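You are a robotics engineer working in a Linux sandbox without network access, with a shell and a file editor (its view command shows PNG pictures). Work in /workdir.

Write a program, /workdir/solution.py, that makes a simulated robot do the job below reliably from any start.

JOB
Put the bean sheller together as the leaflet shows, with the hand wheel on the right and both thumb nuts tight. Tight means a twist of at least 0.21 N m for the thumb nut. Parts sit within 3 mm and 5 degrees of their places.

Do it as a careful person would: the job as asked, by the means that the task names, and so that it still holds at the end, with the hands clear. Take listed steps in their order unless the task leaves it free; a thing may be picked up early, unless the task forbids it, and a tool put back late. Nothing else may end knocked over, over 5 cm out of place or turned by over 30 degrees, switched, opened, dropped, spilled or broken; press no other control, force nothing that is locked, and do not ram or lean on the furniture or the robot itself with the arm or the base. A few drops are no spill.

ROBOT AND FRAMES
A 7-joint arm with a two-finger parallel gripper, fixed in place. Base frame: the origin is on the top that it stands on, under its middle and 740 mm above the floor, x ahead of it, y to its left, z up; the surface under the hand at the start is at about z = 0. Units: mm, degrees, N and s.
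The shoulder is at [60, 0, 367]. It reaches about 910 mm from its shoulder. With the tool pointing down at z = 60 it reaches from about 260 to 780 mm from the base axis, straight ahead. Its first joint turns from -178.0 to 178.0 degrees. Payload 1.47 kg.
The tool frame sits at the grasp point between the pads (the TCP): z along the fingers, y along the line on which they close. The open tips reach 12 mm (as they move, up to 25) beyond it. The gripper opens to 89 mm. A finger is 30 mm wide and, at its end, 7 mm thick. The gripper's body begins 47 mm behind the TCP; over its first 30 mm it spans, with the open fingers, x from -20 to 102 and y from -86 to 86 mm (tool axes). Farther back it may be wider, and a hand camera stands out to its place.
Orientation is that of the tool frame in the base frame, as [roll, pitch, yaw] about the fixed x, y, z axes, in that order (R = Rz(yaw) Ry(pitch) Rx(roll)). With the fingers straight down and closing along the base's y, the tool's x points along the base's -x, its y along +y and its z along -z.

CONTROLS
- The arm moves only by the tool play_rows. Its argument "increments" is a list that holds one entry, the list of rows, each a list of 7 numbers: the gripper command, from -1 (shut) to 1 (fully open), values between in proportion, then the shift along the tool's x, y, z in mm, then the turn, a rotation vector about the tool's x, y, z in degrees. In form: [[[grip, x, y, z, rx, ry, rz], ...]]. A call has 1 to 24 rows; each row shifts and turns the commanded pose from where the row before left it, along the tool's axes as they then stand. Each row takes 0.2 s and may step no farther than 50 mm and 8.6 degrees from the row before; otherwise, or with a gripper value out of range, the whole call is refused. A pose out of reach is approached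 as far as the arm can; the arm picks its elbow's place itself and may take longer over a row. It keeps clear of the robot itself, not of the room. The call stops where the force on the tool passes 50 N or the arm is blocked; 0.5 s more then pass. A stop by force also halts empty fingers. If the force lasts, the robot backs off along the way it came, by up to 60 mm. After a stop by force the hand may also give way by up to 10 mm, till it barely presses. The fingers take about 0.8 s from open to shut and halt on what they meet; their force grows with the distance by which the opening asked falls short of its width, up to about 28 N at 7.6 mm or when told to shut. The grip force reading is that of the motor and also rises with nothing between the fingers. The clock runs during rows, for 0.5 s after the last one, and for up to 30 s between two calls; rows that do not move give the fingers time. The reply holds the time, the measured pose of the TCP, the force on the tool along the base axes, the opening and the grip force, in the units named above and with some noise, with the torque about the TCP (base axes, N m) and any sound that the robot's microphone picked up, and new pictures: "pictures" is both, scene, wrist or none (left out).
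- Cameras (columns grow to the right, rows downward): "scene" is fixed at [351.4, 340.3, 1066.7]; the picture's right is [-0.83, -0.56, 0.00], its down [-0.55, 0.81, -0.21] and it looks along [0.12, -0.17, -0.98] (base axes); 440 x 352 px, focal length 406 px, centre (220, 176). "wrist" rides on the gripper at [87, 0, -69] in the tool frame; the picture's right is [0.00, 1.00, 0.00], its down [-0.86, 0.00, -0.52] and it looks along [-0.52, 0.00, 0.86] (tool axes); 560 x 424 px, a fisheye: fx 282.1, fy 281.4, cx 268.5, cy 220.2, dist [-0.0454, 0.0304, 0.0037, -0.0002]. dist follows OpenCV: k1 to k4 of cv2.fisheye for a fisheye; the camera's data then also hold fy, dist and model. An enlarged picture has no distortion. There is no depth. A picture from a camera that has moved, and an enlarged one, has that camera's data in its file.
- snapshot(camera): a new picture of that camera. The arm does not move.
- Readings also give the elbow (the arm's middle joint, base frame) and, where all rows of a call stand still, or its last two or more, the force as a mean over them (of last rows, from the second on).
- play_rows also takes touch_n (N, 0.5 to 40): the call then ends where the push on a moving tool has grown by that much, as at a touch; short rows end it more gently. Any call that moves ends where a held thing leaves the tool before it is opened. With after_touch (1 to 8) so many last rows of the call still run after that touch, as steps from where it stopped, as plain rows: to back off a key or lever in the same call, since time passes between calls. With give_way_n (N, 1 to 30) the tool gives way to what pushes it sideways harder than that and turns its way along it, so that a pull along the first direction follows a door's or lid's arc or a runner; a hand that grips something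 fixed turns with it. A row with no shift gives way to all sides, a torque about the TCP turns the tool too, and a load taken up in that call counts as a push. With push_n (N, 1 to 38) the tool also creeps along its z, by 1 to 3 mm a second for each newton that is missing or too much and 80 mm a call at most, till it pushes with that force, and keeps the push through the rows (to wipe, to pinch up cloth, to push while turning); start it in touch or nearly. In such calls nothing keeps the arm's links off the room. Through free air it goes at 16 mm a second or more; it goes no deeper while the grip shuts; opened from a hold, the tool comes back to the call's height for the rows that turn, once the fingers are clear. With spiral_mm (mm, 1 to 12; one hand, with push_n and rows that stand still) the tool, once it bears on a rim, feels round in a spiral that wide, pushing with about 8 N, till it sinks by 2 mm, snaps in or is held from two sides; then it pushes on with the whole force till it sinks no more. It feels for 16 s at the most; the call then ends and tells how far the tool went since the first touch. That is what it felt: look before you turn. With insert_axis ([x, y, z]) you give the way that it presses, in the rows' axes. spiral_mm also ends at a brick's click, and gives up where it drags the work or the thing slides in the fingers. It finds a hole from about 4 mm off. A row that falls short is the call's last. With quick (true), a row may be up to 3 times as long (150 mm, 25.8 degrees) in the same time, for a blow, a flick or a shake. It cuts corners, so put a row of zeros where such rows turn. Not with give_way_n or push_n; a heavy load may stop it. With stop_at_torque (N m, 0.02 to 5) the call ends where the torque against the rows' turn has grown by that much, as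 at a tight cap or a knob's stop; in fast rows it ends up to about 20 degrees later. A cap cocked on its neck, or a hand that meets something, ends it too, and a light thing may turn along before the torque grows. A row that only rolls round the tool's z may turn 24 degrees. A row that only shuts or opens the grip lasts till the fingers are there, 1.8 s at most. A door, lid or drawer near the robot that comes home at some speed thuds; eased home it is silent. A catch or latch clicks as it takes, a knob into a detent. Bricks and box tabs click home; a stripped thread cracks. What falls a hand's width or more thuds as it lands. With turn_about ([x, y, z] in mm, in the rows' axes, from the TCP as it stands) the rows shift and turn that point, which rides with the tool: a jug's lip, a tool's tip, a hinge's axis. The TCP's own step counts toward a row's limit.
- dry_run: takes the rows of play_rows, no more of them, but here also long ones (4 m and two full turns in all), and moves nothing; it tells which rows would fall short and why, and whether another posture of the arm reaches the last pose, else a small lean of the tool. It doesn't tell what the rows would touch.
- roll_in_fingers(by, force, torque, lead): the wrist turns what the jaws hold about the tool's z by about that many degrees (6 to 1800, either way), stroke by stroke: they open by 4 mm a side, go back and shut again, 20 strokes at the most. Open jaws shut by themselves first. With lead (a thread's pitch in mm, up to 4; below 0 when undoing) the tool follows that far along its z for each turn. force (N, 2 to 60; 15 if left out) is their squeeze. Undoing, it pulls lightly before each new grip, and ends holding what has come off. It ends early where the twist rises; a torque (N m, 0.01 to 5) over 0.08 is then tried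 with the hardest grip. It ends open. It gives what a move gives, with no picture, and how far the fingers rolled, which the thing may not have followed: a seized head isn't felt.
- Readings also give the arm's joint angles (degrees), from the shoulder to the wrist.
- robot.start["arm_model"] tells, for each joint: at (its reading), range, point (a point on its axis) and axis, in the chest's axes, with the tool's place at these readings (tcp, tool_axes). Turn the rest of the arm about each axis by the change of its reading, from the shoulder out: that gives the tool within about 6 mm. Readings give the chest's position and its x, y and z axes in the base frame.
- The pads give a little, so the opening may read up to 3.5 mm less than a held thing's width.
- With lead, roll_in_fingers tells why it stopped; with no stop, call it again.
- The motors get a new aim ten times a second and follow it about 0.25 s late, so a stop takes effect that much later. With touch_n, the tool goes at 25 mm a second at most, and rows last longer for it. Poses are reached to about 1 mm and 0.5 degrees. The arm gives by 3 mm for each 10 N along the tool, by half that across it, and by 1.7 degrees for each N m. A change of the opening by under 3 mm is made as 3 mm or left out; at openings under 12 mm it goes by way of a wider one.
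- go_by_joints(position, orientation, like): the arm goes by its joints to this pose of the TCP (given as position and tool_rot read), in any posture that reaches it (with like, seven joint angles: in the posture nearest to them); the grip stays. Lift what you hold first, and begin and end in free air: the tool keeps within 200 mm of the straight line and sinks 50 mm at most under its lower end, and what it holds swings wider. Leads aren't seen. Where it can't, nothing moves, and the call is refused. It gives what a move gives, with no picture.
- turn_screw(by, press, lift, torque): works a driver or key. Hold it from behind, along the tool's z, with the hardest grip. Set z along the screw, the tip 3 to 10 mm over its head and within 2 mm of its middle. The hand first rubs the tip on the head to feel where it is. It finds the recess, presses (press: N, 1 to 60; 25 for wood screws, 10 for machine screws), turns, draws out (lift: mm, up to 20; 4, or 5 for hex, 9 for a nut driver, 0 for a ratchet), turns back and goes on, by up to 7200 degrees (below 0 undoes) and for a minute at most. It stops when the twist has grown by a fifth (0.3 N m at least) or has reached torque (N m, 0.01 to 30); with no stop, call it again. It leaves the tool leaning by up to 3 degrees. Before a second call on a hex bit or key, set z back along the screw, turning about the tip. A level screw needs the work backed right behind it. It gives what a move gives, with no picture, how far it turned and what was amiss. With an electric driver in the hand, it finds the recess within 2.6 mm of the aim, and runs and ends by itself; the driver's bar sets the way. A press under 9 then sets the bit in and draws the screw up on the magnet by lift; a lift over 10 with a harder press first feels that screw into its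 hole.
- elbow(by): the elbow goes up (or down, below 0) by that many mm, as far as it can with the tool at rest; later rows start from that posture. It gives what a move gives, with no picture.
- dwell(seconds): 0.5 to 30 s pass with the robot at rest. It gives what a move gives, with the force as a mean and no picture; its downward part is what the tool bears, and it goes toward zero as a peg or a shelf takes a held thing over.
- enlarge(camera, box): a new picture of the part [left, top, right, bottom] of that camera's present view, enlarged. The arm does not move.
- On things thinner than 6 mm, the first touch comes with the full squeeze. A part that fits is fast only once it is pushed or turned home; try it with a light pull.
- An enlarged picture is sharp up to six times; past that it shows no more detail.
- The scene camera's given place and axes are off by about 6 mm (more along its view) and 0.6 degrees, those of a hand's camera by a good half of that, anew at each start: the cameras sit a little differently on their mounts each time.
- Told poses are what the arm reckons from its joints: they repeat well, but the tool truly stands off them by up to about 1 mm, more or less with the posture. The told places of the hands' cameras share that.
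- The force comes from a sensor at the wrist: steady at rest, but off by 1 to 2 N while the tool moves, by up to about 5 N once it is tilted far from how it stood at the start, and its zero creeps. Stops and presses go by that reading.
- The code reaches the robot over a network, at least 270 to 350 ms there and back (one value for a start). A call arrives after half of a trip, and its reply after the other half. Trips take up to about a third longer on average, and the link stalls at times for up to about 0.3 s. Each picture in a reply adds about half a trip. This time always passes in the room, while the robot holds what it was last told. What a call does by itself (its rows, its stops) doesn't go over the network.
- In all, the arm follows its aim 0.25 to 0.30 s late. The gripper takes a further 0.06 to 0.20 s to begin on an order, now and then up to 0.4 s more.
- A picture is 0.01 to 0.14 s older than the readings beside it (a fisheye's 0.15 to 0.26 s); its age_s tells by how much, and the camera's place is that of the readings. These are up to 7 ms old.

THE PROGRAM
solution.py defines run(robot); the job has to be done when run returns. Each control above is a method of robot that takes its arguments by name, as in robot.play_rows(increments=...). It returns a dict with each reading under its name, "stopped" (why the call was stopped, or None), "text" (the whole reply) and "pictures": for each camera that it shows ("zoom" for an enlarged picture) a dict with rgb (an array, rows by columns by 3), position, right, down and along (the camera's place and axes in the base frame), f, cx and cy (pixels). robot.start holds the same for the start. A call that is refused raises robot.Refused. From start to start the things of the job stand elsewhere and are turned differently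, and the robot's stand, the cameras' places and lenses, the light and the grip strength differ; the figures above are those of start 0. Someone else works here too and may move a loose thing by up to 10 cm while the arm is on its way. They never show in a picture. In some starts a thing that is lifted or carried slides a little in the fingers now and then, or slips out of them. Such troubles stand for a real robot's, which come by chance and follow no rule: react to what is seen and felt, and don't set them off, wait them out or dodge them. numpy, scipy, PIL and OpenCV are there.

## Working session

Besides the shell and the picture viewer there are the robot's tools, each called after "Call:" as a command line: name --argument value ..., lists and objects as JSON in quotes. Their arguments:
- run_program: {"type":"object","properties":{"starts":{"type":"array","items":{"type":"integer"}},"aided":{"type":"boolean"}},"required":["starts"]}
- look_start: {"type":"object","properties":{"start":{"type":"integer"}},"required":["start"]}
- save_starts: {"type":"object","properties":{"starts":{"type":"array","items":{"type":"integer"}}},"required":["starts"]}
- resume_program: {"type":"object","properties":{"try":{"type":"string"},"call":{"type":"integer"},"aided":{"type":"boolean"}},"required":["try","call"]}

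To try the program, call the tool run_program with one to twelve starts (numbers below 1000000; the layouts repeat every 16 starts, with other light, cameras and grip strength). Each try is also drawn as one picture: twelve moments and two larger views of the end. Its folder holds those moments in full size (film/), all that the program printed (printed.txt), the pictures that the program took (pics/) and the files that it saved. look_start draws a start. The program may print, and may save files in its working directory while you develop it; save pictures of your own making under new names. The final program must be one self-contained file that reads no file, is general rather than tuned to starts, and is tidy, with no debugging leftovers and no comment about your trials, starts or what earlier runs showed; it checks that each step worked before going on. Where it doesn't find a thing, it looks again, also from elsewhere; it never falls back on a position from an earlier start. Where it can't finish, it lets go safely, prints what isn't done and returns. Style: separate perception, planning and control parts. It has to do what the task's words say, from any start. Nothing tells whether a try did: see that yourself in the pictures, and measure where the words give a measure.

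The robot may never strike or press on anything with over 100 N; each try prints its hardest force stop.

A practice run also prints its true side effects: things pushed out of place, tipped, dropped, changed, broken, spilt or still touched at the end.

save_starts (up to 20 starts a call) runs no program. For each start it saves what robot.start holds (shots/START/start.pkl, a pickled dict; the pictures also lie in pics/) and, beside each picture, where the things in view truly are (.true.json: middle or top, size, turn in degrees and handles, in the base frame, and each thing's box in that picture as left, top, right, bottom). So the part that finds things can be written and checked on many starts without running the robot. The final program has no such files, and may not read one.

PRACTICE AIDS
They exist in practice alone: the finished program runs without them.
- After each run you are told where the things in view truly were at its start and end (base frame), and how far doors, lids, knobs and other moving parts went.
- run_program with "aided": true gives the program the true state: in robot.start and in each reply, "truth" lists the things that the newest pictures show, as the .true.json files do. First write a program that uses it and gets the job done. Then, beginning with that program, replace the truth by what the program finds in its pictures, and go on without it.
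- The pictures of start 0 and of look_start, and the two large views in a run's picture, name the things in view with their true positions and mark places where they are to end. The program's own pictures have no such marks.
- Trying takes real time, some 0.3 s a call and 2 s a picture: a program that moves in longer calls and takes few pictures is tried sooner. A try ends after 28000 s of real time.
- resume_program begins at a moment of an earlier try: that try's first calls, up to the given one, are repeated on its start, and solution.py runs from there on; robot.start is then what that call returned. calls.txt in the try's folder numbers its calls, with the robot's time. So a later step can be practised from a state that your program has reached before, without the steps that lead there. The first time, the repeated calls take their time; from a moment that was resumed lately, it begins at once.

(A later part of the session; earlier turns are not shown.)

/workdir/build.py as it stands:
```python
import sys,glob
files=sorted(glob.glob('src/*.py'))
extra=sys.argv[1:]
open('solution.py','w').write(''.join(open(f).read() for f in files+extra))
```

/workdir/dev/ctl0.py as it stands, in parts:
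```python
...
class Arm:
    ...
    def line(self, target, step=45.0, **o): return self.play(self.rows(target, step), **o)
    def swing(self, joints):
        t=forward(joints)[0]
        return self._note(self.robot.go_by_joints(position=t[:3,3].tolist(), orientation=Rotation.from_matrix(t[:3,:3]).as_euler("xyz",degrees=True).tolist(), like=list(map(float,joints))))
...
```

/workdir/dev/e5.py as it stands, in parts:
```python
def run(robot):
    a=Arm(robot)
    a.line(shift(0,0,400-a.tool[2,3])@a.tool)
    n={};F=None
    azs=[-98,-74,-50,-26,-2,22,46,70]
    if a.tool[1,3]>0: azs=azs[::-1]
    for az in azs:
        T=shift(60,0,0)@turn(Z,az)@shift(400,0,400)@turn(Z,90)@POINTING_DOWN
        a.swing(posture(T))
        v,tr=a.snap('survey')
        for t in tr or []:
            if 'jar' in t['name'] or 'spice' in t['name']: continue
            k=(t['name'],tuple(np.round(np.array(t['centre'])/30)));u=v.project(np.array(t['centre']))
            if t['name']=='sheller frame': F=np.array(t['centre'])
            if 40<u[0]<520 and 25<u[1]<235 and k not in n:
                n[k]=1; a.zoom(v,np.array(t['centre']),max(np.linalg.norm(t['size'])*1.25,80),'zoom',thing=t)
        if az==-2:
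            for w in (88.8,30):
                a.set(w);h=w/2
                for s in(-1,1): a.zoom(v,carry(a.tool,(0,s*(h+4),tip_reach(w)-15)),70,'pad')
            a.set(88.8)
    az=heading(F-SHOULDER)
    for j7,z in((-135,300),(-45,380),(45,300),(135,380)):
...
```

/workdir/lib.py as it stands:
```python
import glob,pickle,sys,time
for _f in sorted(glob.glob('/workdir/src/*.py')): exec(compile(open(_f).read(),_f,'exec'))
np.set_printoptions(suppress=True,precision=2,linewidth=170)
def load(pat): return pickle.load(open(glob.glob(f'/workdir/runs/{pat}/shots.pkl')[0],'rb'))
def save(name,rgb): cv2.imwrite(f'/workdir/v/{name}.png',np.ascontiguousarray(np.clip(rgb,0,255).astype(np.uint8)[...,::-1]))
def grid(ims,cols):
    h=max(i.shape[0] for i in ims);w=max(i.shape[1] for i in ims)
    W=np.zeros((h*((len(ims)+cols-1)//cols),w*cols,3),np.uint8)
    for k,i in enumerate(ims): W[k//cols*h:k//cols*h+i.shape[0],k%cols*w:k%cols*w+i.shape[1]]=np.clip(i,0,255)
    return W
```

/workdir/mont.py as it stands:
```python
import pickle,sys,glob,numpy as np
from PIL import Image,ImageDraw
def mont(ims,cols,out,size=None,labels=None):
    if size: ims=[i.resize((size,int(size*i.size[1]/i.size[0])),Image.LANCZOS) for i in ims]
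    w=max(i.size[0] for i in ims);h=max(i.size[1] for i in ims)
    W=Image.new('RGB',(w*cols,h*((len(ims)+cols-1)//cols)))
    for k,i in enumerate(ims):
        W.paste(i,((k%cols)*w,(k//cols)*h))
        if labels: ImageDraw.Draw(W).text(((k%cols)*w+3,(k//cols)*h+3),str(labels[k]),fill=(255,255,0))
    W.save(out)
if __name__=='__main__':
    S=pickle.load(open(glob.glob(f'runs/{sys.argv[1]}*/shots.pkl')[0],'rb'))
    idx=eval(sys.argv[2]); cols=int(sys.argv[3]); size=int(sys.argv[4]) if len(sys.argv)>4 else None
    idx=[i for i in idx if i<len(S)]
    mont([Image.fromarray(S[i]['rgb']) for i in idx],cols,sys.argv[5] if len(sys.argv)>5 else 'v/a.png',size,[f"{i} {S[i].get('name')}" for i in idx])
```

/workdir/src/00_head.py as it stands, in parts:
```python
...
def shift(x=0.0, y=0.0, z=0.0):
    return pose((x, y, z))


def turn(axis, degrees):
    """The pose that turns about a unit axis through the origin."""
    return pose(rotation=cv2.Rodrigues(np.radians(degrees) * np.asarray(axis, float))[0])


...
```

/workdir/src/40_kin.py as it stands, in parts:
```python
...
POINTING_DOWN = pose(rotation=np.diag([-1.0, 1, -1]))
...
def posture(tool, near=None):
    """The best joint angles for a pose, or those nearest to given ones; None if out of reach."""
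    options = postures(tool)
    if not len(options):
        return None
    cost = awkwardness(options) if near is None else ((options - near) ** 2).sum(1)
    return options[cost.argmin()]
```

View /workdir/v/a.png

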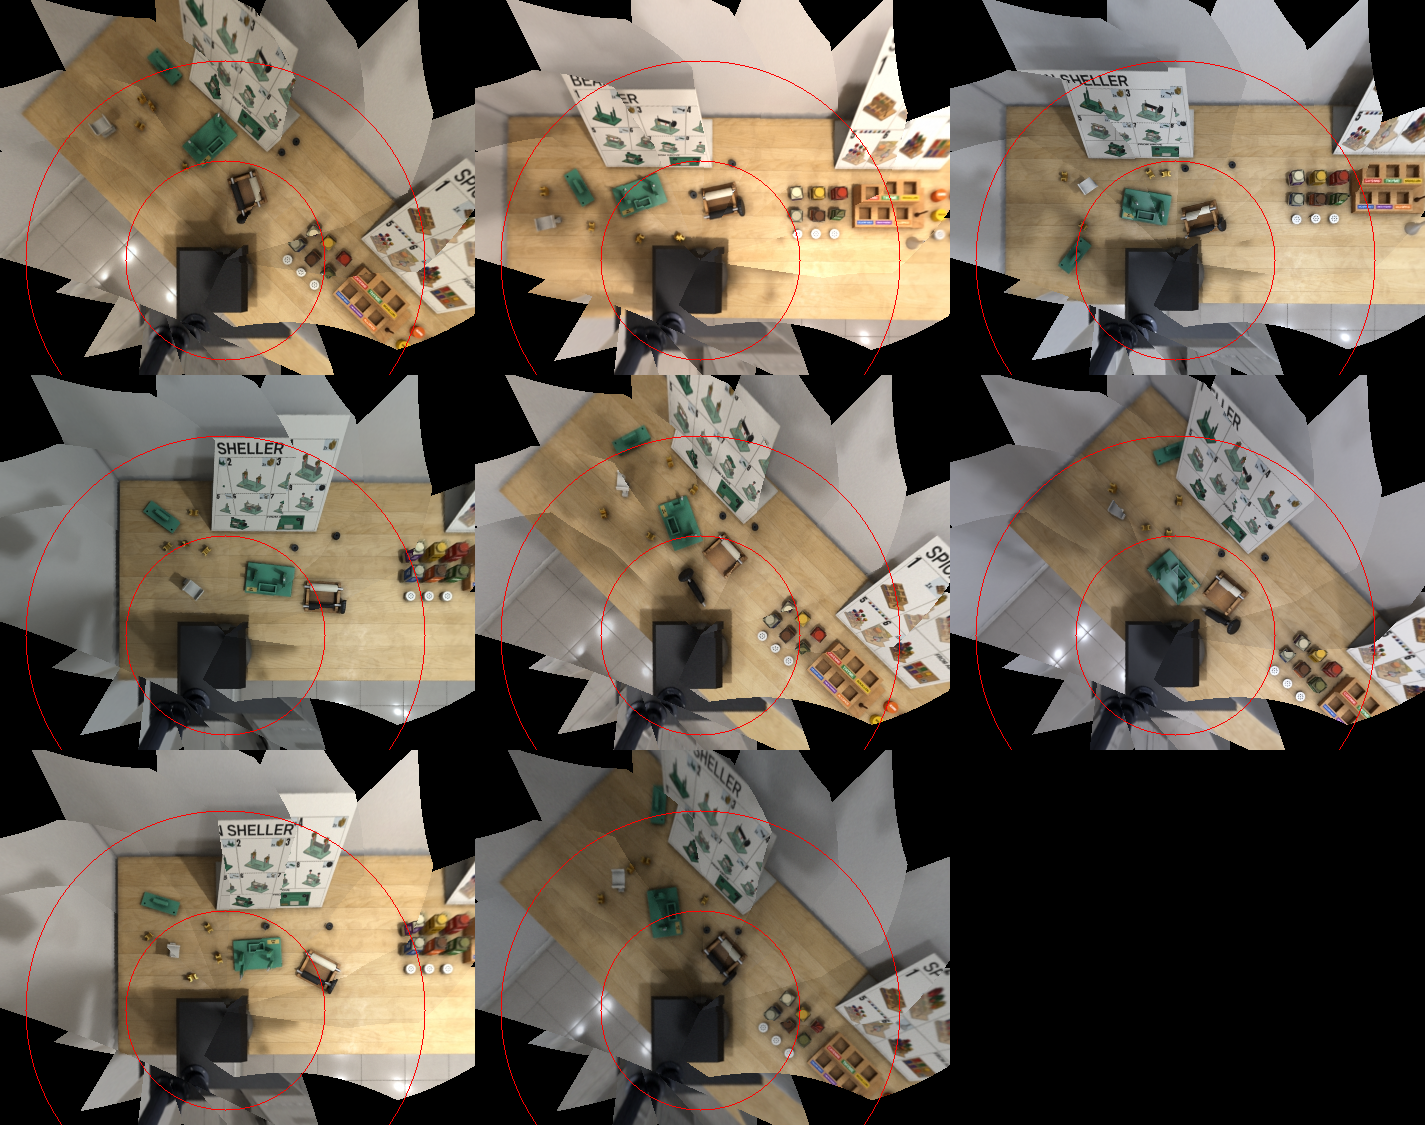

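```bash
cd /workdir && python3 - <<'E'
s=open('dev/e5.py').read()
s=s.replace("shift(400,0,400)@turn(Z,90)","shift(310,0,400)@turn(Y,-15)@turn(Z,90)").replace("azs=[-98,-74,-50,-26,-2,22,46,70]","azs=[-98,-70,-42,-14,14,42,70]").replace("az==-2","az==-14").replace("if 40<u[0]<520","if 25<u[0]<535")
s=s.replace("if a.tool[1,3]>0: azs=azs[::-1]","")
open('dev/e6.py','w').write(s)
E
python3 build.py dev/ctl0.py dev/e6.py && python3 - <<'E'
exec(open('lib.py').read())
ims=[]
for st in (96,97,98,100,101,103):
    S=load(f'011_start{st}')
    for p in S:
        if p['name']=='zoom' and 'leaflet' in p['thing']['name']: print(p['thing']); 
S=load('011_start99')
print(S[0]['truth'][:3])
for st,i in((99,1),(99,5),(97,3),(97,7),(96,2),(96,6)):
    S=[p for p in load(f'011_start{st}') if p['name']=='survey']
    ims.append(S[i]['rgb'][:300])
save('a',grid(ims,2))
E
```

```text
{'name': 'sheller leaflet', 'centre': [703.0, -79.0, 133.0], 'size': [420.0, 193.0, 265.0], 'yaw': -133.0, 'tilt': 0, 'foot_top_z': [0.0, 265.0]}
{'name': 'sheller leaflet', 'centre': [526.0, 169.0, 133.0], 'size': [420.0, 193.0, 265.0], 'yaw': -90.0, 'tilt': 0, 'foot_top_z': [0.0, 265.0]}
{'name': 'sheller leaflet', 'centre': [567.0, 133.0, 133.0], 'size': [420.0, 193.0, 265.0], 'yaw': -90.0, 'tilt': 0, 'foot_top_z': [0.0, 265.0]}
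{'name': 'sheller leaflet', 'centre': [723.0, -98.0, 133.0], 'size': [420.0, 193.0, 265.0], 'yaw': -137.0, 'tilt': 0, 'foot_top_z': [0.0, 265.0]}
{'name': 'sheller leaflet', 'centre': [600.0, -215.0, 133.0], 'size': [420.0, 193.0, 265.0], 'yaw': -137.0, 'tilt': 0, 'foot_top_z': [0.0, 265.0]}
{'name': 'sheller leaflet', 'centre': [657.0, -90.0, 133.0], 'size': [420.0, 193.0, 265.0], 'yaw': -135.0, 'tilt': 0, 'foot_top_z': [0.0, 265.0]}
[{'name': 'sheller frame', 'centre': [289.0, -175.0, 63.0], 'size': [190.0, 120.0, 125.0], 'yaw': -96.0, 'tilt': 0, 'foot_top_z': [0.0, 125.0]}, {'name': 'roller bearing', 'centre': [548.0, 129.0, 14.0], 'size': [19.0, 34.0, 28.0], 'yaw': -4.0, 'tilt': 0, 'foot_top_z': [0.0, 28.0]}, {'name': 'roller bearing', 'centre': [401.0, 79.0, 14.0], 'size': [19.0, 34.0, 28.0], 'yaw': -133.0, 'tilt': 0, 'foot_top_z': [0.0, 28.0]}]
```

View /workdir/v/a.png

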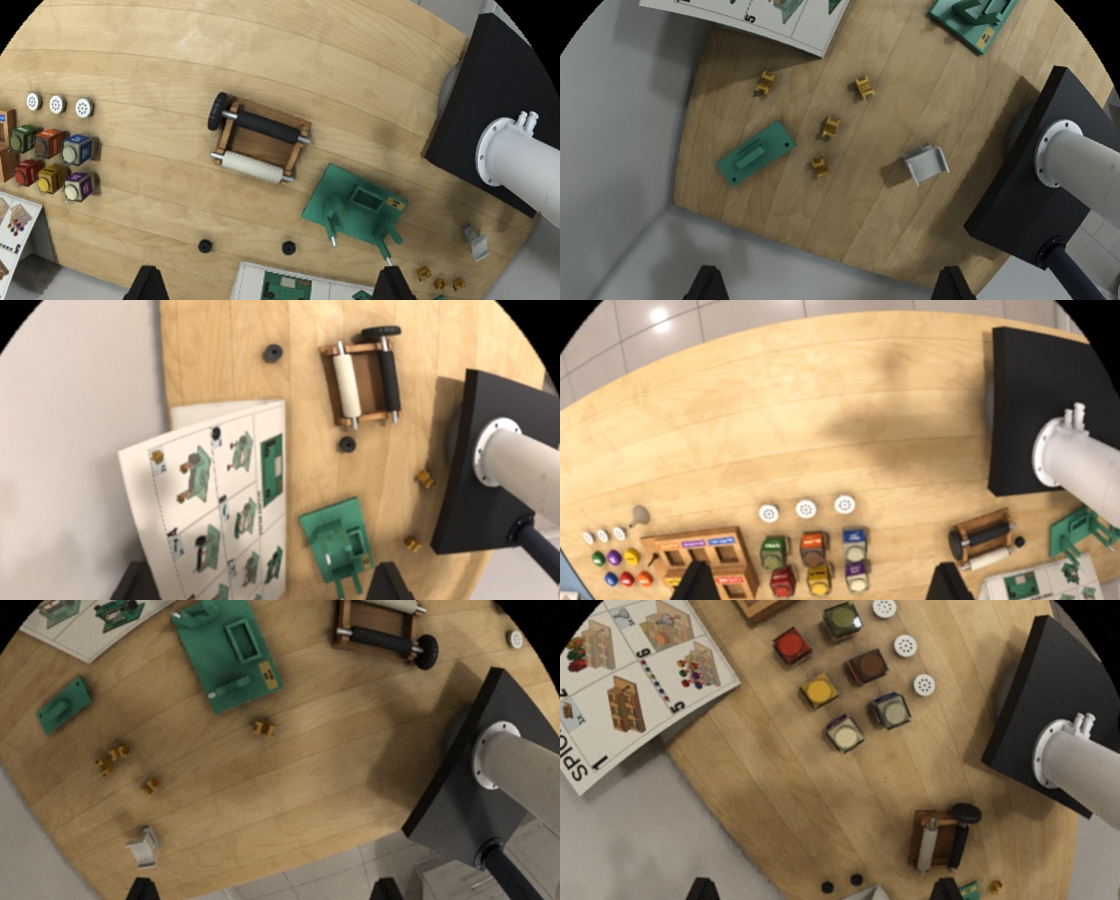

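Call:
run_program --starts '[104,105,106,107,108,109,110,111]' --aided true

```text
start 104: the program crashed; ended at 8 s after 5 calls; force stops 0; side effects: none; picture: runs/012_start104/film.png
truly, at the start (base frame, mm): sheller frame middle [286.0, 217.0, 63.0], turned -6.0 degrees; roller bearing middle [408.0, 576.0, 14.0], turned 69.0 degrees; roller bearing middle [303.0, 613.0, 14.0], turned -179.0 degrees; roller bearing middle [440.0, 259.0, 14.0], turned -116.0 degrees; roller bearing middle [238.0, 453.0, 14.0], turned 98.0 degrees; drive roller middle [190.0, -13.0, 22.0], turned 94.0 degrees; pressure roller middle [314.0, -46.0, 36.0], turned -93.0 degrees; feed chute middle [268.0, 373.0, 37.0], turned -129.0 degrees; finger guard middle [417.0, 484.0, 18.0], turned -151.0 degrees; thumb nut middle [343.0, 95.0, 9.0], turned -128.0 degrees; thumb nut middle [464.0, -57.0, 9.0], turned -95.0 degrees; sheller leaflet middle [576.0, 200.0, 133.0], turned -90.0 degrees; roller rest middle [278.0, -45.0, 20.0], turned -93.0 degrees
truly, at the end (base frame, mm): sheller frame middle [286.0, 217.0, 63.0], turned -6.0 degrees; roller bearing middle [440.0, 259.0, 14.0], turned -116.0 degrees; drive roller middle [190.0, -13.0, 22.0], turned 94.0 degrees; pressure roller middle [314.0, -46.0, 36.0], turned -93.0 degrees; finger guard middle [417.0, 484.0, 18.0], turned -151.0 degrees; thumb nut middle [343.0, 95.0, 9.0], turned -128.0 degrees; thumb nut middle [464.0, -57.0, 9.0], turned -95.0 degrees; jar sifter middle [220.0, -385.0, 8.0], turned -90.0 degrees
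Traceback (most recent call last):
  File "solution.py", line 544, in run
    a.swing(posture(T))
    ~~~~~~~^^^^^^^^^^^^
  File "solution.py", line 524, in swing
    return self._note(self.robot.go_by_joints(position=t[:3,3].tolist(), orientation=Rotation.from_matrix(t[:3,:3]).as_euler("xyz",degrees=True).tolist(), like=list(map(float,joints))))
                      ~~~~~~~~~~~~~~~~~~~~~~~^^^^^^^^^^^^^^^^^^^^^^^^^^^^^^^^^^^^^^^^^^^^^^^^^^^^^^^^^^^^^^^^^^^^^^^^^^^^^^^^^^^^^^^^^^^^^^^^^^^^^^^^^^^^^^^^^^^^^^^^^^^^^^^^^^^^^^^^^^^
Refused: it found no way there; nothing moved

start 105: the program crashed; ended at 6 s after 7 calls; force stops 0; side effects: none; picture: runs/012_start105/film.png
truly, at the start (base frame, mm): sheller frame middle [363.0, 138.0, 63.0], turned 171.0 degrees; roller bearing middle [508.0, -50.0, 14.0], turned 94.0 degrees; roller bearing middle [509.0, 25.0, 14.0], turned -134.0 degrees; roller bearing middle [581.0, 1.0, 14.0], turned 20.0 degrees; roller bearing middle [571.0, 118.0, 14.0], turned -168.0 degrees; drive roller middle [86.0, -246.0, 21.0], turned -144.0 degrees; pressure roller middle [211.0, -372.0, 36.0], turned -140.0 degrees; feed chute middle [480.0, 246.0, 37.0], turned 115.0 degrees; finger guard middle [674.0, 83.0, 18.0], turned 48.0 degrees; thumb nut middle [280.0, -237.0, 9.0], turned -39.0 degrees; thumb nut middle [359.0, -207.0, 9.0], turned -8.0 degrees; sheller leaflet middle [513.0, -301.0, 133.0], turned -135.0 degrees
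truly, at the end (base frame, mm): sheller frame middle [363.0, 138.0, 63.0], turned 171.0 degrees; roller bearing middle [508.0, -50.0, 14.0], turned 94.0 degrees; roller bearing middle [509.0, 25.0, 14.0], turned -134.0 degrees; roller bearing middle [581.0, 1.0, 14.0], turned 20.0 degrees; roller bearing middle [571.0, 118.0, 14.0], turned -168.0 degrees; drive roller middle [86.0, -246.0, 21.0], turned -144.0 degrees; pressure roller middle [211.0, -372.0, 36.0], turned -140.0 degrees; feed chute middle [480.0, 246.0, 37.0], turned 115.0 degrees; finger guard middle [674.0, 83.0, 18.0], turned 48.0 degrees; thumb nut middle [280.0, -237.0, 9.0], turned -39.0 degrees; thumb nut middle [359.0, -207.0, 9.0], turned -8.0 degrees; roller rest middle [188.0, -344.0, 20.0], turned -140.0 degrees; celery salt jar middle [-93.0, -509.0, 41.0], turned -138.0 degrees
Traceback (most recent call last):
  File "solution.py", line 544, in run
    a.swing(posture(T))
    ~~~~~~~^^^^^^^^^^^^
  File "solution.py", line 524, in swing
    return self._note(self.robot.go_by_joints(position=t[:3,3].tolist(), orientation=Rotation.from_matrix(t[:3,:3]).as_euler("xyz",degrees=True).tolist(), like=list(map(float,joints))))
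                      ~~~~~~~~~~~~~~~~~~~~~~~^^^^^^^^^^^^^^^^^^^^^^^^^^^^^^^^^^^^^^^^^^^^^^^^^^^^^^^^^^^^^^^^^^^^^^^^^^^^^^^^^^^^^^^^^^^^^^^^^^^^^^^^^^^^^^^^^^^^^^^^^^^^^^^^^^^^^^^^^^^
Refused: it found no way there; nothing moved

start 106: the program crashed; ended at 8 s after 4 calls; force stops 0; side effects: none; picture: runs/012_start106/film.png
truly, at the start (base frame, mm): sheller frame middle [396.0, 130.0, 63.0], turned 36.0 degrees; roller bearing middle [607.0, 164.0, 14.0], turned 172.0 degrees; roller bearing middle [596.0, 74.0, 14.0], turned 104.0 degrees; roller bearing middle [641.0, 236.0, 14.0], turned 147.0 degrees; roller bearing middle [689.0, 320.0, 14.0], turned 105.0 degrees; drive roller middle [251.0, -24.0, 36.0], turned -165.0 degrees; pressure roller middle [278.0, -92.0, 36.0], turned -165.0 degrees; feed chute middle [545.0, 218.0, 37.0], turned 35.0 degrees; finger guard middle [800.0, 311.0, 18.0], turned 27.0 degrees; thumb nut middle [435.0, -114.0, 9.0], turned -145.0 degrees; thumb nut middle [449.0, -294.0, 9.0], turned -15.0 degrees; sheller leaflet middle [658.0, -77.0, 133.0], turned -135.0 degrees; roller rest middle [268.0, -56.0, 20.0], turned -165.0 degrees
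truly, at the end (base frame, mm): sheller frame middle [396.0, 130.0, 63.0], turned 36.0 degrees; roller bearing middle [607.0, 164.0, 14.0], turned 172.0 degrees; roller bearing middle [596.0, 74.0, 14.0], turned 104.0 degrees; roller bearing middle [641.0, 236.0, 14.0], turned 147.0 degrees; roller bearing middle [689.0, 320.0, 14.0], turned 105.0 degrees; drive roller middle [251.0, -24.0, 36.0], turned -165.0 degrees; pressure roller middle [278.0, -92.0, 36.0], turned -165.0 degrees; feed chute middle [545.0, 218.0, 37.0], turned 35.0 degrees; finger guard middle [800.0, 311.0, 18.0], turned 27.0 degrees; thumb nut middle [435.0, -114.0, 9.0], turned -145.0 degrees; thumb nut middle [449.0, -294.0, 9.0], turned -15.0 degrees; celery salt jar middle [48.0, -297.0, 41.0], turned -138.0 degrees; allspice jar middle [-7.0, -352.0, 41.0], turned -137.0 degrees; onion powder jar middle [105.0, -354.0, 41.0], turned -128.0 degrees; bouillon jar middle [49.0, -409.0, 41.0], turned -133.0 degrees; thyme jar middle [-62.0, -407.0, 41.0], turned -141.0 degrees
Traceback (most recent call last):
  File "solution.py", line 544, in run
    a.swing(posture(T))
    ~~~~~~~^^^^^^^^^^^^
  File "solution.py", line 524, in swing
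    return self._note(self.robot.go_by_joints(position=t[:3,3].tolist(), orientation=Rotation.from_matrix(t[:3,:3]).as_euler("xyz",degrees=True).tolist(), like=list(map(float,joints))))
                      ~~~~~~~~~~~~~~~~~~~~~~~^^^^^^^^^^^^^^^^^^^^^^^^^^^^^^^^^^^^^^^^^^^^^^^^^^^^^^^^^^^^^^^^^^^^^^^^^^^^^^^^^^^^^^^^^^^^^^^^^^^^^^^^^^^^^^^^^^^^^^^^^^^^^^^^^^^^^^^^^^^
Refused: it found no way there; nothing moved

start 107: the program crashed; ended at 11 s after 9 calls; force stops 0; side effects: none; picture: runs/012_start107/film.png
truly, at the start (base frame, mm): sheller frame middle [316.0, -117.0, 63.0], turned -142.0 degrees; roller bearing middle [620.0, 33.0, 14.0], turned -177.0 degrees; roller bearing middle [246.0, -9.0, 14.0], turned 15.0 degrees; roller bearing middle [238.0, 127.0, 14.0], turned -165.0 degrees; roller bearing middle [518.0, -37.0, 14.0], turned -159.0 degrees; drive roller middle [90.0, -204.0, 36.0], turned -124.0 degrees; pressure roller middle [154.0, -237.0, 36.0], turned -124.0 degrees; feed chute middle [474.0, 123.0, 37.0], turned 115.0 degrees; finger guard middle [698.0, 117.0, 18.0], turned -129.0 degrees; thumb nut middle [176.0, -360.0, 9.0], turned 177.0 degrees; thumb nut middle [135.0, -426.0, 9.0], turned -176.0 degrees; sheller leaflet middle [530.0, -292.0, 133.0], turned -135.0 degrees
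truly, at the end (base frame, mm): sheller frame middle [316.0, -117.0, 63.0], turned -142.0 degrees; roller bearing middle [620.0, 33.0, 14.0], turned -177.0 degrees; roller bearing middle [246.0, -9.0, 14.0], turned 15.0 degrees; roller bearing middle [238.0, 127.0, 14.0], turned -165.0 degrees; roller bearing middle [518.0, -37.0, 14.0], turned -159.0 degrees; drive roller middle [90.0, -204.0, 36.0], turned -124.0 degrees; pressure roller middle [154.0, -237.0, 36.0], turned -124.0 degrees; feed chute middle [474.0, 123.0, 37.0], turned 115.0 degrees; finger guard middle [698.0, 117.0, 18.0], turned -129.0 degrees; thumb nut middle [176.0, -360.0, 9.0], turned 177.0 degrees; thumb nut middle [135.0, -426.0, 9.0], turned -176.0 degrees; roller rest middle [124.0, -217.0, 20.0], turned -124.0 degrees; celery salt jar middle [-93.0, -509.0, 41.0], turned -138.0 degrees
Traceback (most recent call last):
  File "solution.py", line 544, in run
    a.swing(posture(T))
    ~~~~~~~^^^^^^^^^^^^
  File "solution.py", line 524, in swing
    return self._note(self.robot.go_by_joints(position=t[:3,3].tolist(), orientation=Rotation.from_matrix(t[:3,:3]).as_euler("xyz",degrees=True).tolist(), like=list(map(float,joints))))
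                      ~~~~~~~~~~~~~~~~~~~~~~~^^^^^^^^^^^^^^^^^^^^^^^^^^^^^^^^^^^^^^^^^^^^^^^^^^^^^^^^^^^^^^^^^^^^^^^^^^^^^^^^^^^^^^^^^^^^^^^^^^^^^^^^^^^^^^^^^^^^^^^^^^^^^^^^^^^^^^^^^^^
Refused: it found no way there; nothing moved

start 108: the program crashed; ended at 8 s after 4 calls; force stops 0; side effects: none; picture: runs/012_start108/film.png
truly, at the start (base frame, mm): sheller frame middle [287.0, 116.0, 63.0], turned -102.0 degrees; roller bearing middle [173.0, 362.0, 14.0], turned -12.0 degrees; roller bearing middle [200.0, 449.0, 14.0], turned 9.0 degrees; roller bearing middle [425.0, 145.0, 14.0], turned -71.0 degrees; roller bearing middle [415.0, 65.0, 14.0], turned -150.0 degrees; drive roller middle [274.0, -101.0, 36.0], turned -99.0 degrees; pressure roller middle [347.0, -104.0, 36.0], turned -99.0 degrees; feed chute middle [256.0, 608.0, 37.0], turned 162.0 degrees; finger guard middle [290.0, 316.0, 18.0], turned -75.0 degrees; thumb nut middle [435.0, -30.0, 9.0], turned 56.0 degrees; thumb nut middle [561.0, -110.0, 9.0], turned -62.0 degrees; sheller leaflet middle [583.0, 155.0, 133.0], turned -91.0 degrees
truly, at the end (base frame, mm): sheller frame middle [287.0, 116.0, 63.0], turned -102.0 degrees; roller bearing middle [173.0, 362.0, 14.0], turned -12.0 degrees; roller bearing middle [200.0, 449.0, 14.0], turned 9.0 degrees; roller bearing middle [425.0, 145.0, 14.0], turned -71.0 degrees; roller bearing middle [415.0, 65.0, 14.0], turned -150.0 degrees; drive roller middle [274.0, -101.0, 36.0], turned -99.0 degrees; pressure roller middle [347.0, -104.0, 36.0], turned -99.0 degrees; feed chute middle [256.0, 608.0, 37.0], turned 162.0 degrees; finger guard middle [290.0, 316.0, 18.0], turned -75.0 degrees; thumb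 nut middle [435.0, -30.0, 9.0], turned 56.0 degrees; thumb nut middle [561.0, -110.0, 9.0], turned -62.0 degrees
Traceback (most recent call last):
  File "solution.py", line 544, in run
    a.swing(posture(T))
    ~~~~~~~^^^^^^^^^^^^
  File "solution.py", line 524, in swing
    return self._note(self.robot.go_by_joints(position=t[:3,3].tolist(), orientation=Rotation.from_matrix(t[:3,:3]).as_euler("xyz",degrees=True).tolist(), like=list(map(float,joints))))
                      ~~~~~~~~~~~~~~~~~~~~~~~^^^^^^^^^^^^^^^^^^^^^^^^^^^^^^^^^^^^^^^^^^^^^^^^^^^^^^^^^^^^^^^^^^^^^^^^^^^^^^^^^^^^^^^^^^^^^^^^^^^^^^^^^^^^^^^^^^^^^^^^^^^^^^^^^^^^^^^^^^^
Refused: it found no way there; nothing moved

start 109: the program crashed; ended at 9 s after 5 calls; force stops 0; side effects: none; picture: runs/012_start109/film.png
truly, at the start (base frame, mm): sheller frame middle [271.0, 201.0, 63.0], turned -99.0 degrees; roller bearing middle [394.0, 140.0, 14.0], turned 54.0 degrees; roller bearing middle [307.0, 612.0, 14.0], turned 151.0 degrees; roller bearing middle [349.0, 466.0, 14.0], turned -72.0 degrees; roller bearing middle [432.0, 531.0, 14.0], turned -54.0 degrees; drive roller middle [198.0, -102.0, 36.0], turned -97.0 degrees; pressure roller middle [270.0, -103.0, 36.0], turned -97.0 degrees; feed chute middle [407.0, 397.0, 37.0], turned -62.0 degrees; finger guard middle [206.0, 473.0, 18.0], turned 59.0 degrees; thumb nut middle [346.0, 49.0, 9.0], turned 27.0 degrees; thumb nut middle [402.0, -28.0, 9.0], turned 70.0 degrees; sheller leaflet middle [585.0, 166.0, 133.0], turned -91.0 degrees; roller rest middle [234.0, -98.0, 20.0], turned -97.0 degrees
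truly, at the end (base frame, mm): sheller frame middle [271.0, 201.0, 63.0], turned -99.0 degrees; roller bearing middle [394.0, 140.0, 14.0], turned 54.0 degrees; drive roller middle [198.0, -102.0, 36.0], turned -97.0 degrees; pressure roller middle [270.0, -103.0, 36.0], turned -97.0 degrees; feed chute middle [407.0, 397.0, 37.0], turned -62.0 degrees; thumb nut middle [346.0, 49.0, 9.0], turned 27.0 degrees; thumb nut middle [402.0, -28.0, 9.0], turned 70.0 degrees
Traceback (most recent call last):
  File "solution.py", line 544, in run
    a.swing(posture(T))
    ~~~~~~~^^^^^^^^^^^^
  File "solution.py", line 524, in swing
    return self._note(self.robot.go_by_joints(position=t[:3,3].tolist(), orientation=Rotation.from_matrix(t[:3,:3]).as_euler("xyz",degrees=True).tolist(), like=list(map(float,joints))))
                      ~~~~~~~~~~~~~~~~~~~~~~~^^^^^^^^^^^^^^^^^^^^^^^^^^^^^^^^^^^^^^^^^^^^^^^^^^^^^^^^^^^^^^^^^^^^^^^^^^^^^^^^^^^^^^^^^^^^^^^^^^^^^^^^^^^^^^^^^^^^^^^^^^^^^^^^^^^^^^^^^^^
Refused: it found no way there; nothing moved

start 110: the program crashed; ended at 8 s after 4 calls; force stops 0; side effects: none; picture: runs/012_start110/film.png
truly, at the start (base frame, mm): sheller frame middle [322.0, 250.0, 63.0], turned -90.0 degrees; roller bearing middle [296.0, 404.0, 14.0], turned 49.0 degrees; roller bearing middle [437.0, 254.0, 14.0], turned 126.0 degrees; roller bearing middle [351.0, 115.0, 14.0], turned -163.0 degrees; roller bearing middle [208.0, 350.0, 14.0], turned -147.0 degrees; drive roller middle [320.0, -13.0, 36.0], turned -117.0 degrees; pressure roller middle [388.0, -38.0, 36.0], turned -117.0 degrees; feed chute middle [403.0, 409.0, 37.0], turned -7.0 degrees; finger guard middle [421.0, 654.0, 18.0], turned 70.0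 degrees; thumb nut middle [443.0, 197.0, 9.0], turned 114.0 degrees; thumb nut middle [428.0, 106.0, 9.0], turned 148.0 degrees; sheller leaflet middle [576.0, 250.0, 133.0], turned -90.0 degrees; roller rest middle [355.0, -22.0, 20.0], turned -117.0 degrees
truly, at the end (base frame, mm): sheller frame middle [322.0, 250.0, 63.0], turned -90.0 degrees; roller bearing middle [437.0, 254.0, 14.0], turned 126.0 degrees; roller bearing middle [351.0, 115.0, 14.0], turned -163.0 degrees; drive roller middle [320.0, -13.0, 36.0], turned -117.0 degrees; pressure roller middle [388.0, -38.0, 36.0], turned -117.0 degrees; feed chute middle [403.0, 409.0, 37.0], turned -7.0 degrees; thumb nut middle [443.0, 197.0, 9.0], turned 114.0 degrees; thumb nut middle [428.0, 106.0, 9.0], turned 148.0 degrees; jar sifter middle [220.0, -335.0, 8.0], turned -90.0 degrees
Traceback (most recent call last):
  File "solution.py", line 544, in run
    a.swing(posture(T))
    ~~~~~~~^^^^^^^^^^^^
  File "solution.py", line 524, in swing
    return self._note(self.robot.go_by_joints(position=t[:3,3].tolist(), orientation=Rotation.from_matrix(t[:3,:3]).as_euler("xyz",degrees=True).tolist(), like=list(map(float,joints))))
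                      ~~~~~~~~~~~~~~~~~~~~~~~^^^^^^^^^^^^^^^^^^^^^^^^^^^^^^^^^^^^^^^^^^^^^^^^^^^^^^^^^^^^^^^^^^^^^^^^^^^^^^^^^^^^^^^^^^^^^^^^^^^^^^^^^^^^^^^^^^^^^^^^^^^^^^^^^^^^^^^^^^^
Refused: it found no way there; nothing moved

start 111: the program crashed; ended at 8 s after 4 calls; force stops 0; side effects: none; picture: runs/012_start111/film.png
truly, at the start (base frame, mm): sheller frame middle [350.0, 175.0, 63.0], turned 99.0 degrees; roller bearing middle [380.0, 437.0, 14.0], turned 85.0 degrees; roller bearing middle [421.0, 370.0, 14.0], turned 26.0 degrees; roller bearing middle [346.0, 340.0, 14.0], turned -174.0 degrees; roller bearing middle [214.0, 292.0, 14.0], turned 7.0 degrees; drive roller middle [240.0, -85.0, 36.0], turned -74.0 degrees; pressure roller middle [307.0, -58.0, 36.0], turned -74.0 degrees; feed chute middle [242.0, 374.0, 37.0], turned -154.0 degrees; finger guard middle [494.0, 531.0, 18.0], turned -153.0 degrees; thumb nut middle [383.0, -49.0, 9.0], turned 175.0 degrees; thumb nut middle [464.0, -22.0, 9.0], turned -175.0 degrees; sheller leaflet middle [582.0, 227.0, 133.0], turned -90.0 degrees
truly, at the end (base frame, mm): sheller frame middle [350.0, 175.0, 63.0], turned 99.0 degrees; roller bearing middle [421.0, 370.0, 14.0], turned 26.0 degrees; roller bearing middle [346.0, 340.0, 14.0], turned -174.0 degrees; drive roller middle [240.0, -85.0, 36.0], turned -74.0 degrees; pressure roller middle [307.0, -58.0, 36.0], turned -74.0 degrees; thumb nut middle [383.0, -49.0, 9.0], turned 175.0 degrees; thumb nut middle [464.0, -22.0, 9.0], turned -175.0 degrees; jar sifter middle [220.0, -385.0, 8.0], turned -90.0 degrees
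Traceback (most recent call last):
  File "solution.py", line 544, in run
    a.swing(posture(T))
    ~~~~~~~^^^^^^^^^^^^
  File "solution.py", line 524, in swing
    return self._note(self.robot.go_by_joints(position=t[:3,3].tolist(), orientation=Rotation.from_matrix(t[:3,:3]).as_euler("xyz",degrees=True).tolist(), like=list(map(float,joints))))
                      ~~~~~~~~~~~~~~~~~~~~~~~^^^^^^^^^^^^^^^^^^^^^^^^^^^^^^^^^^^^^^^^^^^^^^^^^^^^^^^^^^^^^^^^^^^^^^^^^^^^^^^^^^^^^^^^^^^^^^^^^^^^^^^^^^^^^^^^^^^^^^^^^^^^^^^^^^^^^^^^^^^
Refused: it found no way there; nothing moved
```

```bash
cd /workdir && cat runs/012_start107/calls.txt; cat > dev/e7.py <<'E'
def run(robot):
    a=Arm(robot)
    a.line(shift(0,0,400-a.tool[2,3])@a.tool)
    def go(r,z,tilt,yaw,az):
        T=shift(60,0,0)@turn(Z,az)@shift(r,0,z)@turn(Y,-tilt)@turn(Z,yaw)@POINTING_DOWN
        q=posture(T)
        try: a.swing(q); res=('ok',a.joints.round(0),(a.tool[:3,3]-T[:3,3]).round(1),a.reply['stopped'])
        except robot.Refused as e: res=str(e)
        print((r,z,tilt,yaw,az),q.round(0),res)
    for az in(-98,-70,-42,-14): go(310,400,15,90,az)
    for az in(-98,-70,-42,-14): go(310,400,0,90,az)
    for az in(-98,-70,-42,-14): go(310,400,15,0,az)
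    for az in(-98,-70,-42,-14): go(330,400,15,-90,az)
E
python3 build.py dev/ctl0.py dev/e7.py
```

```text
1 1.1 s play_rows
2 7.4 s go_by_joints
3 7.7 s snapshot
4 8.2 s enlarge
5 8.8 s enlarge
6 9.3 s enlarge
7 9.8 s enlarge
8 10.3 s enlarge
```

Call:
run_program --starts '[104]' --aided true

```text
start 104: the program ran to its end; ended at 32 s after 17 calls; force stops 0; side effects: none; picture: runs/013_start104/film.png
truly, at the start (base frame, mm): sheller frame middle [286.0, 217.0, 63.0], turned -6.0 degrees; roller bearing middle [408.0, 576.0, 14.0], turned 69.0 degrees; roller bearing middle [303.0, 613.0, 14.0], turned -179.0 degrees; roller bearing middle [440.0, 259.0, 14.0], turned -116.0 degrees; roller bearing middle [238.0, 453.0, 14.0], turned 98.0 degrees; drive roller middle [190.0, -13.0, 22.0], turned 94.0 degrees; pressure roller middle [314.0, -46.0, 36.0], turned -93.0 degrees; feed chute middle [268.0, 373.0, 37.0], turned -129.0 degrees; finger guard middle [417.0, 484.0, 18.0], turned -151.0 degrees; thumb nut middle [343.0, 95.0, 9.0], turned -128.0 degrees; thumb nut middle [464.0, -57.0, 9.0], turned -95.0 degrees; sheller leaflet middle [576.0, 200.0, 133.0], turned -90.0 degrees; roller rest middle [278.0, -45.0, 20.0], turned -93.0 degrees
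truly, at the end (base frame, mm): sheller frame middle [286.0, 217.0, 63.0], turned -6.0 degrees; roller bearing middle [408.0, 576.0, 14.0], turned 69.0 degrees; roller bearing middle [303.0, 613.0, 14.0], turned -179.0 degrees; roller bearing middle [440.0, 259.0, 14.0], turned -116.0 degrees; roller bearing middle [238.0, 453.0, 14.0], turned 98.0 degrees; drive roller middle [190.0, -13.0, 22.0], turned 94.0 degrees; pressure roller middle [314.0, -46.0, 36.0], turned -93.0 degrees; feed chute middle [268.0, 373.0, 37.0], turned -129.0 degrees; finger guard middle [417.0, 484.0, 18.0], turned -151.0 degrees; thumb nut middle [343.0, 95.0, 9.0], turned -128.0 degrees; thumb nut middle [464.0, -57.0, 9.0], turned -95.0 degrees; roller rest middle [278.0, -45.0, 20.0], turned -93.0 degrees
(310, 400, 15, 90, -98) [-98. -47.   0. 148.   0.  64.  90.] ('ok', array([-97., -47.,  -1., 148.,  -1.,  64.,  90.]), array([-0.3, -0.5, -0.1]), None)
(310, 400, 15, 90, -70) [-70. -47.   0. 148.   0.  64.  90.] it found no way there; nothing moved
(310, 400, 15, 90, -42) [-42. -47.   0. 148.   0.  64.  90.] it found no way there; nothing moved
(310, 400, 15, 90, -14) [-14. -47.   0. 148.   0.  64.  90.] ('ok', array([-15., -47.,   1., 147.,   1.,  65.,  89.]), array([-0.1,  0.3,  0.2]), None)
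(310, 400, 0, 90, -98) [-98. -33.   0. 135.   0.  78.  90.] ('ok', array([-96., -33.,  -2., 135.,  -1.,  78.,  91.]), array([-0.6,  0.3,  0.6]), None)
(310, 400, 0, 90, -70) [-70. -33.   0. 135.   0.  78.  90.] ('ok', array([-70., -33.,   0., 135.,  -0.,  78.,  90.]), array([ 1. , -0.1,  0.2]), None)
(310, 400, 0, 90, -42) [-42. -33.   0. 135.   0.  78.  90.] ('ok', array([-42., -34.,   0., 135.,  -0.,  78.,  90.]), array([0.3, 0.7, 0.1]), None)
(310, 400, 0, 90, -14) [-14. -33.   0. 135.   0.  78.  90.] ('ok', array([-15., -34.,   1., 135.,   0.,  78.,  90.]), array([-0.2,  0.8, -0.4]), None)
(310, 400, 15, 0, -98) [ -68.  -51.  -21.  147.  -21.   69. -160.] it found no way there; nothing moved
(310, 400, 15, 0, -70) [-100.  -51.   21.  147.   21.   69.  160.] ('ok', array([-99., -51.,  20., 147.,  21.,  68., 161.]), array([-0.7, -0.1, -0.3]), None)
(310, 400, 15, 0, -42) [-72. -51.  21. 147.  21.  69. 160.] it found no way there; nothing moved
(310, 400, 15, 0, -14) [-44. -51.  21. 147.  21.  69. 160.] it found no way there; nothing moved
(330, 400, 15, -90, -98) [-98. -42.   0. 145.   0.  62. -90.] ('ok', array([-94., -42.,  -3., 145.,  -3.,  62., -88.]), array([ 0.3, -0. , -0.2]), None)
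(330, 400, 15, -90, -70) [-70. -42.   0. 145.   0.  62. -90.] it found no way there; nothing moved
(330, 400, 15, -90, -42) [-42. -42.   0. 145.   0.  62. -90.] it found no way there; nothing moved
(330, 400, 15, -90, -14) [-14. -42.   0. 145.   0.  62. -90.] ('ok', array([-12., -42.,  -1., 145.,  -1.,  62., -89.]), array([0.4, 0. , 0.1]), None)
```

```bash
cd /workdir && python3 - <<'E'
exec(open('lib.py').read())
ims=[]
for st in (97,99,100,101,102,98):
    S=load(f'011_start{st}')
    for i,p in enumerate(S):
        if p['name']=='zoom' and 'rest' in p['thing']['name']: print(st,i,p['thing']); ims.append(cv2.resize(p['rgb'],None,fx=0.8,fy=0.8))
save('a',grid(ims,3))
E
cat dimfit.py | head -70
```

```text
97 16 {'name': 'roller rest', 'centre': [299.0, -78.0, 20.0], 'size': [140.0, 124.0, 39.0], 'yaw': -78.0, 'tilt': 0, 'foot_top_z': [0.0, 39.0]}
99 3 {'name': 'roller rest', 'centre': [219.0, -388.0, 20.0], 'size': [140.0, 124.0, 39.0], 'yaw': -94.0, 'tilt': 0, 'foot_top_z': [0.0, 39.0]}
100 14 {'name': 'roller rest', 'centre': [380.0, -97.0, 20.0], 'size': [140.0, 124.0, 39.0], 'yaw': -138.0, 'tilt': 0, 'foot_top_z': [0.0, 39.0]}
101 5 {'name': 'roller rest', 'centre': [225.0, -199.0, 20.0], 'size': [140.0, 124.0, 39.0], 'yaw': -130.0, 'tilt': 0, 'foot_top_z': [0.0, 39.0]}
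102 5 {'name': 'roller rest', 'centre': [220.0, -374.0, 20.0], 'size': [140.0, 124.0, 39.0], 'yaw': -118.0, 'tilt': 0, 'foot_top_z': [0.0, 39.0]}
98 10 {'name': 'roller rest', 'centre': [223.0, -111.0, 20.0], 'size': [140.0, 124.0, 39.0], 'yaw': -77.0, 'tilt': 0, 'foot_top_z': [0.0, 39.0]}
import pickle,sys,glob
for f in('src/00_head.py','src/20_vision.py','dev/models0.py'): exec(open(f).read())
from PIL import Image
from mont import mont
np.set_printoptions(suppress=True,precision=2,linewidth=170)
def P(x,y,yaw,z=0): return shift(x,y,z)@turn(Z,yaw)
S={r:pickle.load(open(glob.glob(f'runs/{r}*/shots.pkl')[0],'rb')) for r in('004','008')}
objs=[('frame','004',P(289,-175,-96),[13,14,15,16]),('bearing','004',P(401,79,-133),[17,18,19,20]),('chute','004',P(263,148,51),[21,22,24]),('guard','004',P(530,258,53),[25,26,27]),
('frame','008',P(322,250,-90),range(10,18)),('chute','008',P(403,409,-7),[8,9]),('nut','008',P(428,106,0),[6,7]),('drive','008',P(320,-13,-117,36)@shift(-8),range(6)),('press','008',P(388,-38,-117,36),[0,3,4,5]),('bearing','008',P(437,254,126),[12,15])]
objs=[list(o) for o in objs]
names=['frame','bearing','chute','guard','nut','drive','press']
D={n:{k:float(v) for k,v in globals()[n+'_d'].items()} for n in names};D0={n:dict(D[n]) for n in D}
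mount={r:np.eye(4) for r in S};V={(r,i):View(S[r][i]) for o in objs for r in[o[1]] for i in o[3]};jit={k:np.zeros(6) for k in V}
idx={};n=0
def alloc(k,m):
    global n
    idx[k]=np.arange(n,n+m);n+=m
for r in S: alloc(r,6)
for k in range(len(objs)): alloc(k,6)
for k in V: alloc(k,6)
for m in names: alloc(m,len(D[m]))
def draw(out,sel):
    ims=[]
    for k,i in sel:
        o=objs[k];v=V[o[1],i];sh=Shape(*globals()[o[0]+'_p'](D[o[0]]));L=outline(sh,o[2],v,spacing=4)
        im=cv2.resize((255*(v.rgb/255)**.7).astype(np.uint8),None,fx=1.15,fy=1.15)
        for u in (v.project(carry(o[2],L.points))+.5)*1.15-.5: cv2.circle(im,tuple(np.round(u*8).astype(int)),6,(255,0,0),-1,cv2.LINE_AA,3)
        ims.append(Image.fromarray(im))
    mont(ims,3,out,560)
T0=[o[2].copy() for o in objs]
for k,(m,r,T,ii) in enumerate(objs):
    sh=Shape(*globals()[m+'_p'](D[m]))
    for i in ii:
        v=V[r,i];L=outline(sh,T,v);s=v.pixels_per_mm(T[:3,3]);F=EdgeField(v,max(.6*s,1.5));g=np.arange(-7,7.1,.5)
        c=np.array([(a,b,0) for a in g for b in g]);sc=F.scores(L,np.array([pose(-v.camera[:3,:3]@x)@T for x in c]));jit[r,i][:3]=c[sc.argmax()]
for r in S:
    m=np.median([jit[k][:3] for k in V if k[0]==r],0);mount[r]=pose(m)
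    for k in V:
        if k[0]==r: jit[k][:3]-=m
print({k:tuple(map(float,j[:2])) for k,j in jit.items()})
for it,(mm,dimfree) in enumerate([(1.5,0),(1.5,0),(1.5,0),(1.5,0),(1.2,1),(1.2,1),(1.2,1),(1,1),(1,1),(.7,1),(.7,1),(.5,1),(.5,1),(.5,1)]):
    H=np.zeros((n,n));g=np.zeros(n);st=[]
    sh={m:Shape(*globals()[m+'_p'](D[m])) for m in names}
    dC={}
    for m in names:
        c=[]
        for k in D[m]:
            p,mk=globals()[m+'_p']({**D[m],k:D[m][k]+.01});c.append((np.vstack([q for _,q in p]+list(mk))-sh[m].corners)/.01)
        dC[m]=np.array(c)
    for k,(m,r,T,ii) in enumerate(objs):
        for i in ii:
            v=V[r,i];v.mount=mount[r]@twist(jit[r,i]);L=outline(sh[m],T,v);s=v.pixels_per_mm(T[:3,3])
            E=EdgeMatch(v,L,T,mm*s*1.5+2);res,w=E.residuals(T,max(mm*s*.6,1));G=E.gradient(T);pts=carry(T,L.points)
            J=np.zeros((len(res),n));J[:,idx[k]]=np.c_[G,np.cross(pts-T[:3,3],G)]
            Gc=G@v.camera[:3,:3];pc=carry(inverse(v.camera),pts);J[:,idx[r]]=J[:,idx[r,i]]=-np.c_[Gc,np.cross(pc,Gc)]
            e=sh[m].edges[L.edge];dp=dC[m][:,e[:,0]]*(1-L.share[:,None])+dC[m][:,e[:,1]]*L.share[:,None]
            J[:,idx[m]]=np.einsum('knj,nj->nk',dp,G@T[:3,:3])
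            w=w/(max(s*.2,.7)**2)/4
            H+=J.T@(J*w[:,None]);g+=J.T@(w*res);st.append(np.sqrt((w*res**2).sum()/w.sum())/s)
    def prior(k,sig,cur):
        H[idx[k],idx[k]]+=1/np.array(sig)**2;g[idx[k]]-=np.array(cur)/np.array(sig)**2
    for r in S: prior(r,[4,4,4,.01,.01,.01],np.r_[mount[r][:3,3],rotation_vector(mount[r])])
    for k,o in enumerate(objs): prior(k,[.5,.5,1e-3,1e-5,1e-5,.01 if o[0]!='nut' else 1e-5],np.r_[o[2][:3,3]-T0[k][:3,3],rotation_vector(o[2]@inverse(T0[k]))])
    for k in V: prior(k,[.4,.4,.4,.001,.001,.001],jit[k])
    for m in names: prior(m,[(.02 if (m,k) in(('frame','L'),('frame','W'),('frame','st'),('bearing','H'),('chute','H'),('guard','H'),('nut','H')) else .5) if dimfree else 1e-3 for k in D[m]],[D[m][k]-D0[m][k] for k in D[m]])
    x=np.linalg.solve(H,g)
    for r in S: mount[r]=mount[r]@twist(x[idx[r]])
    for k,o in enumerate(objs): t=twist(x[idx[k]]);o[2]=pose(o[2][:3,3]+t[:3,3],t[:3,:3]@o[2][:3,:3])
    for k in V: jit[k]+=x[idx[k]]
    for m in names:
```

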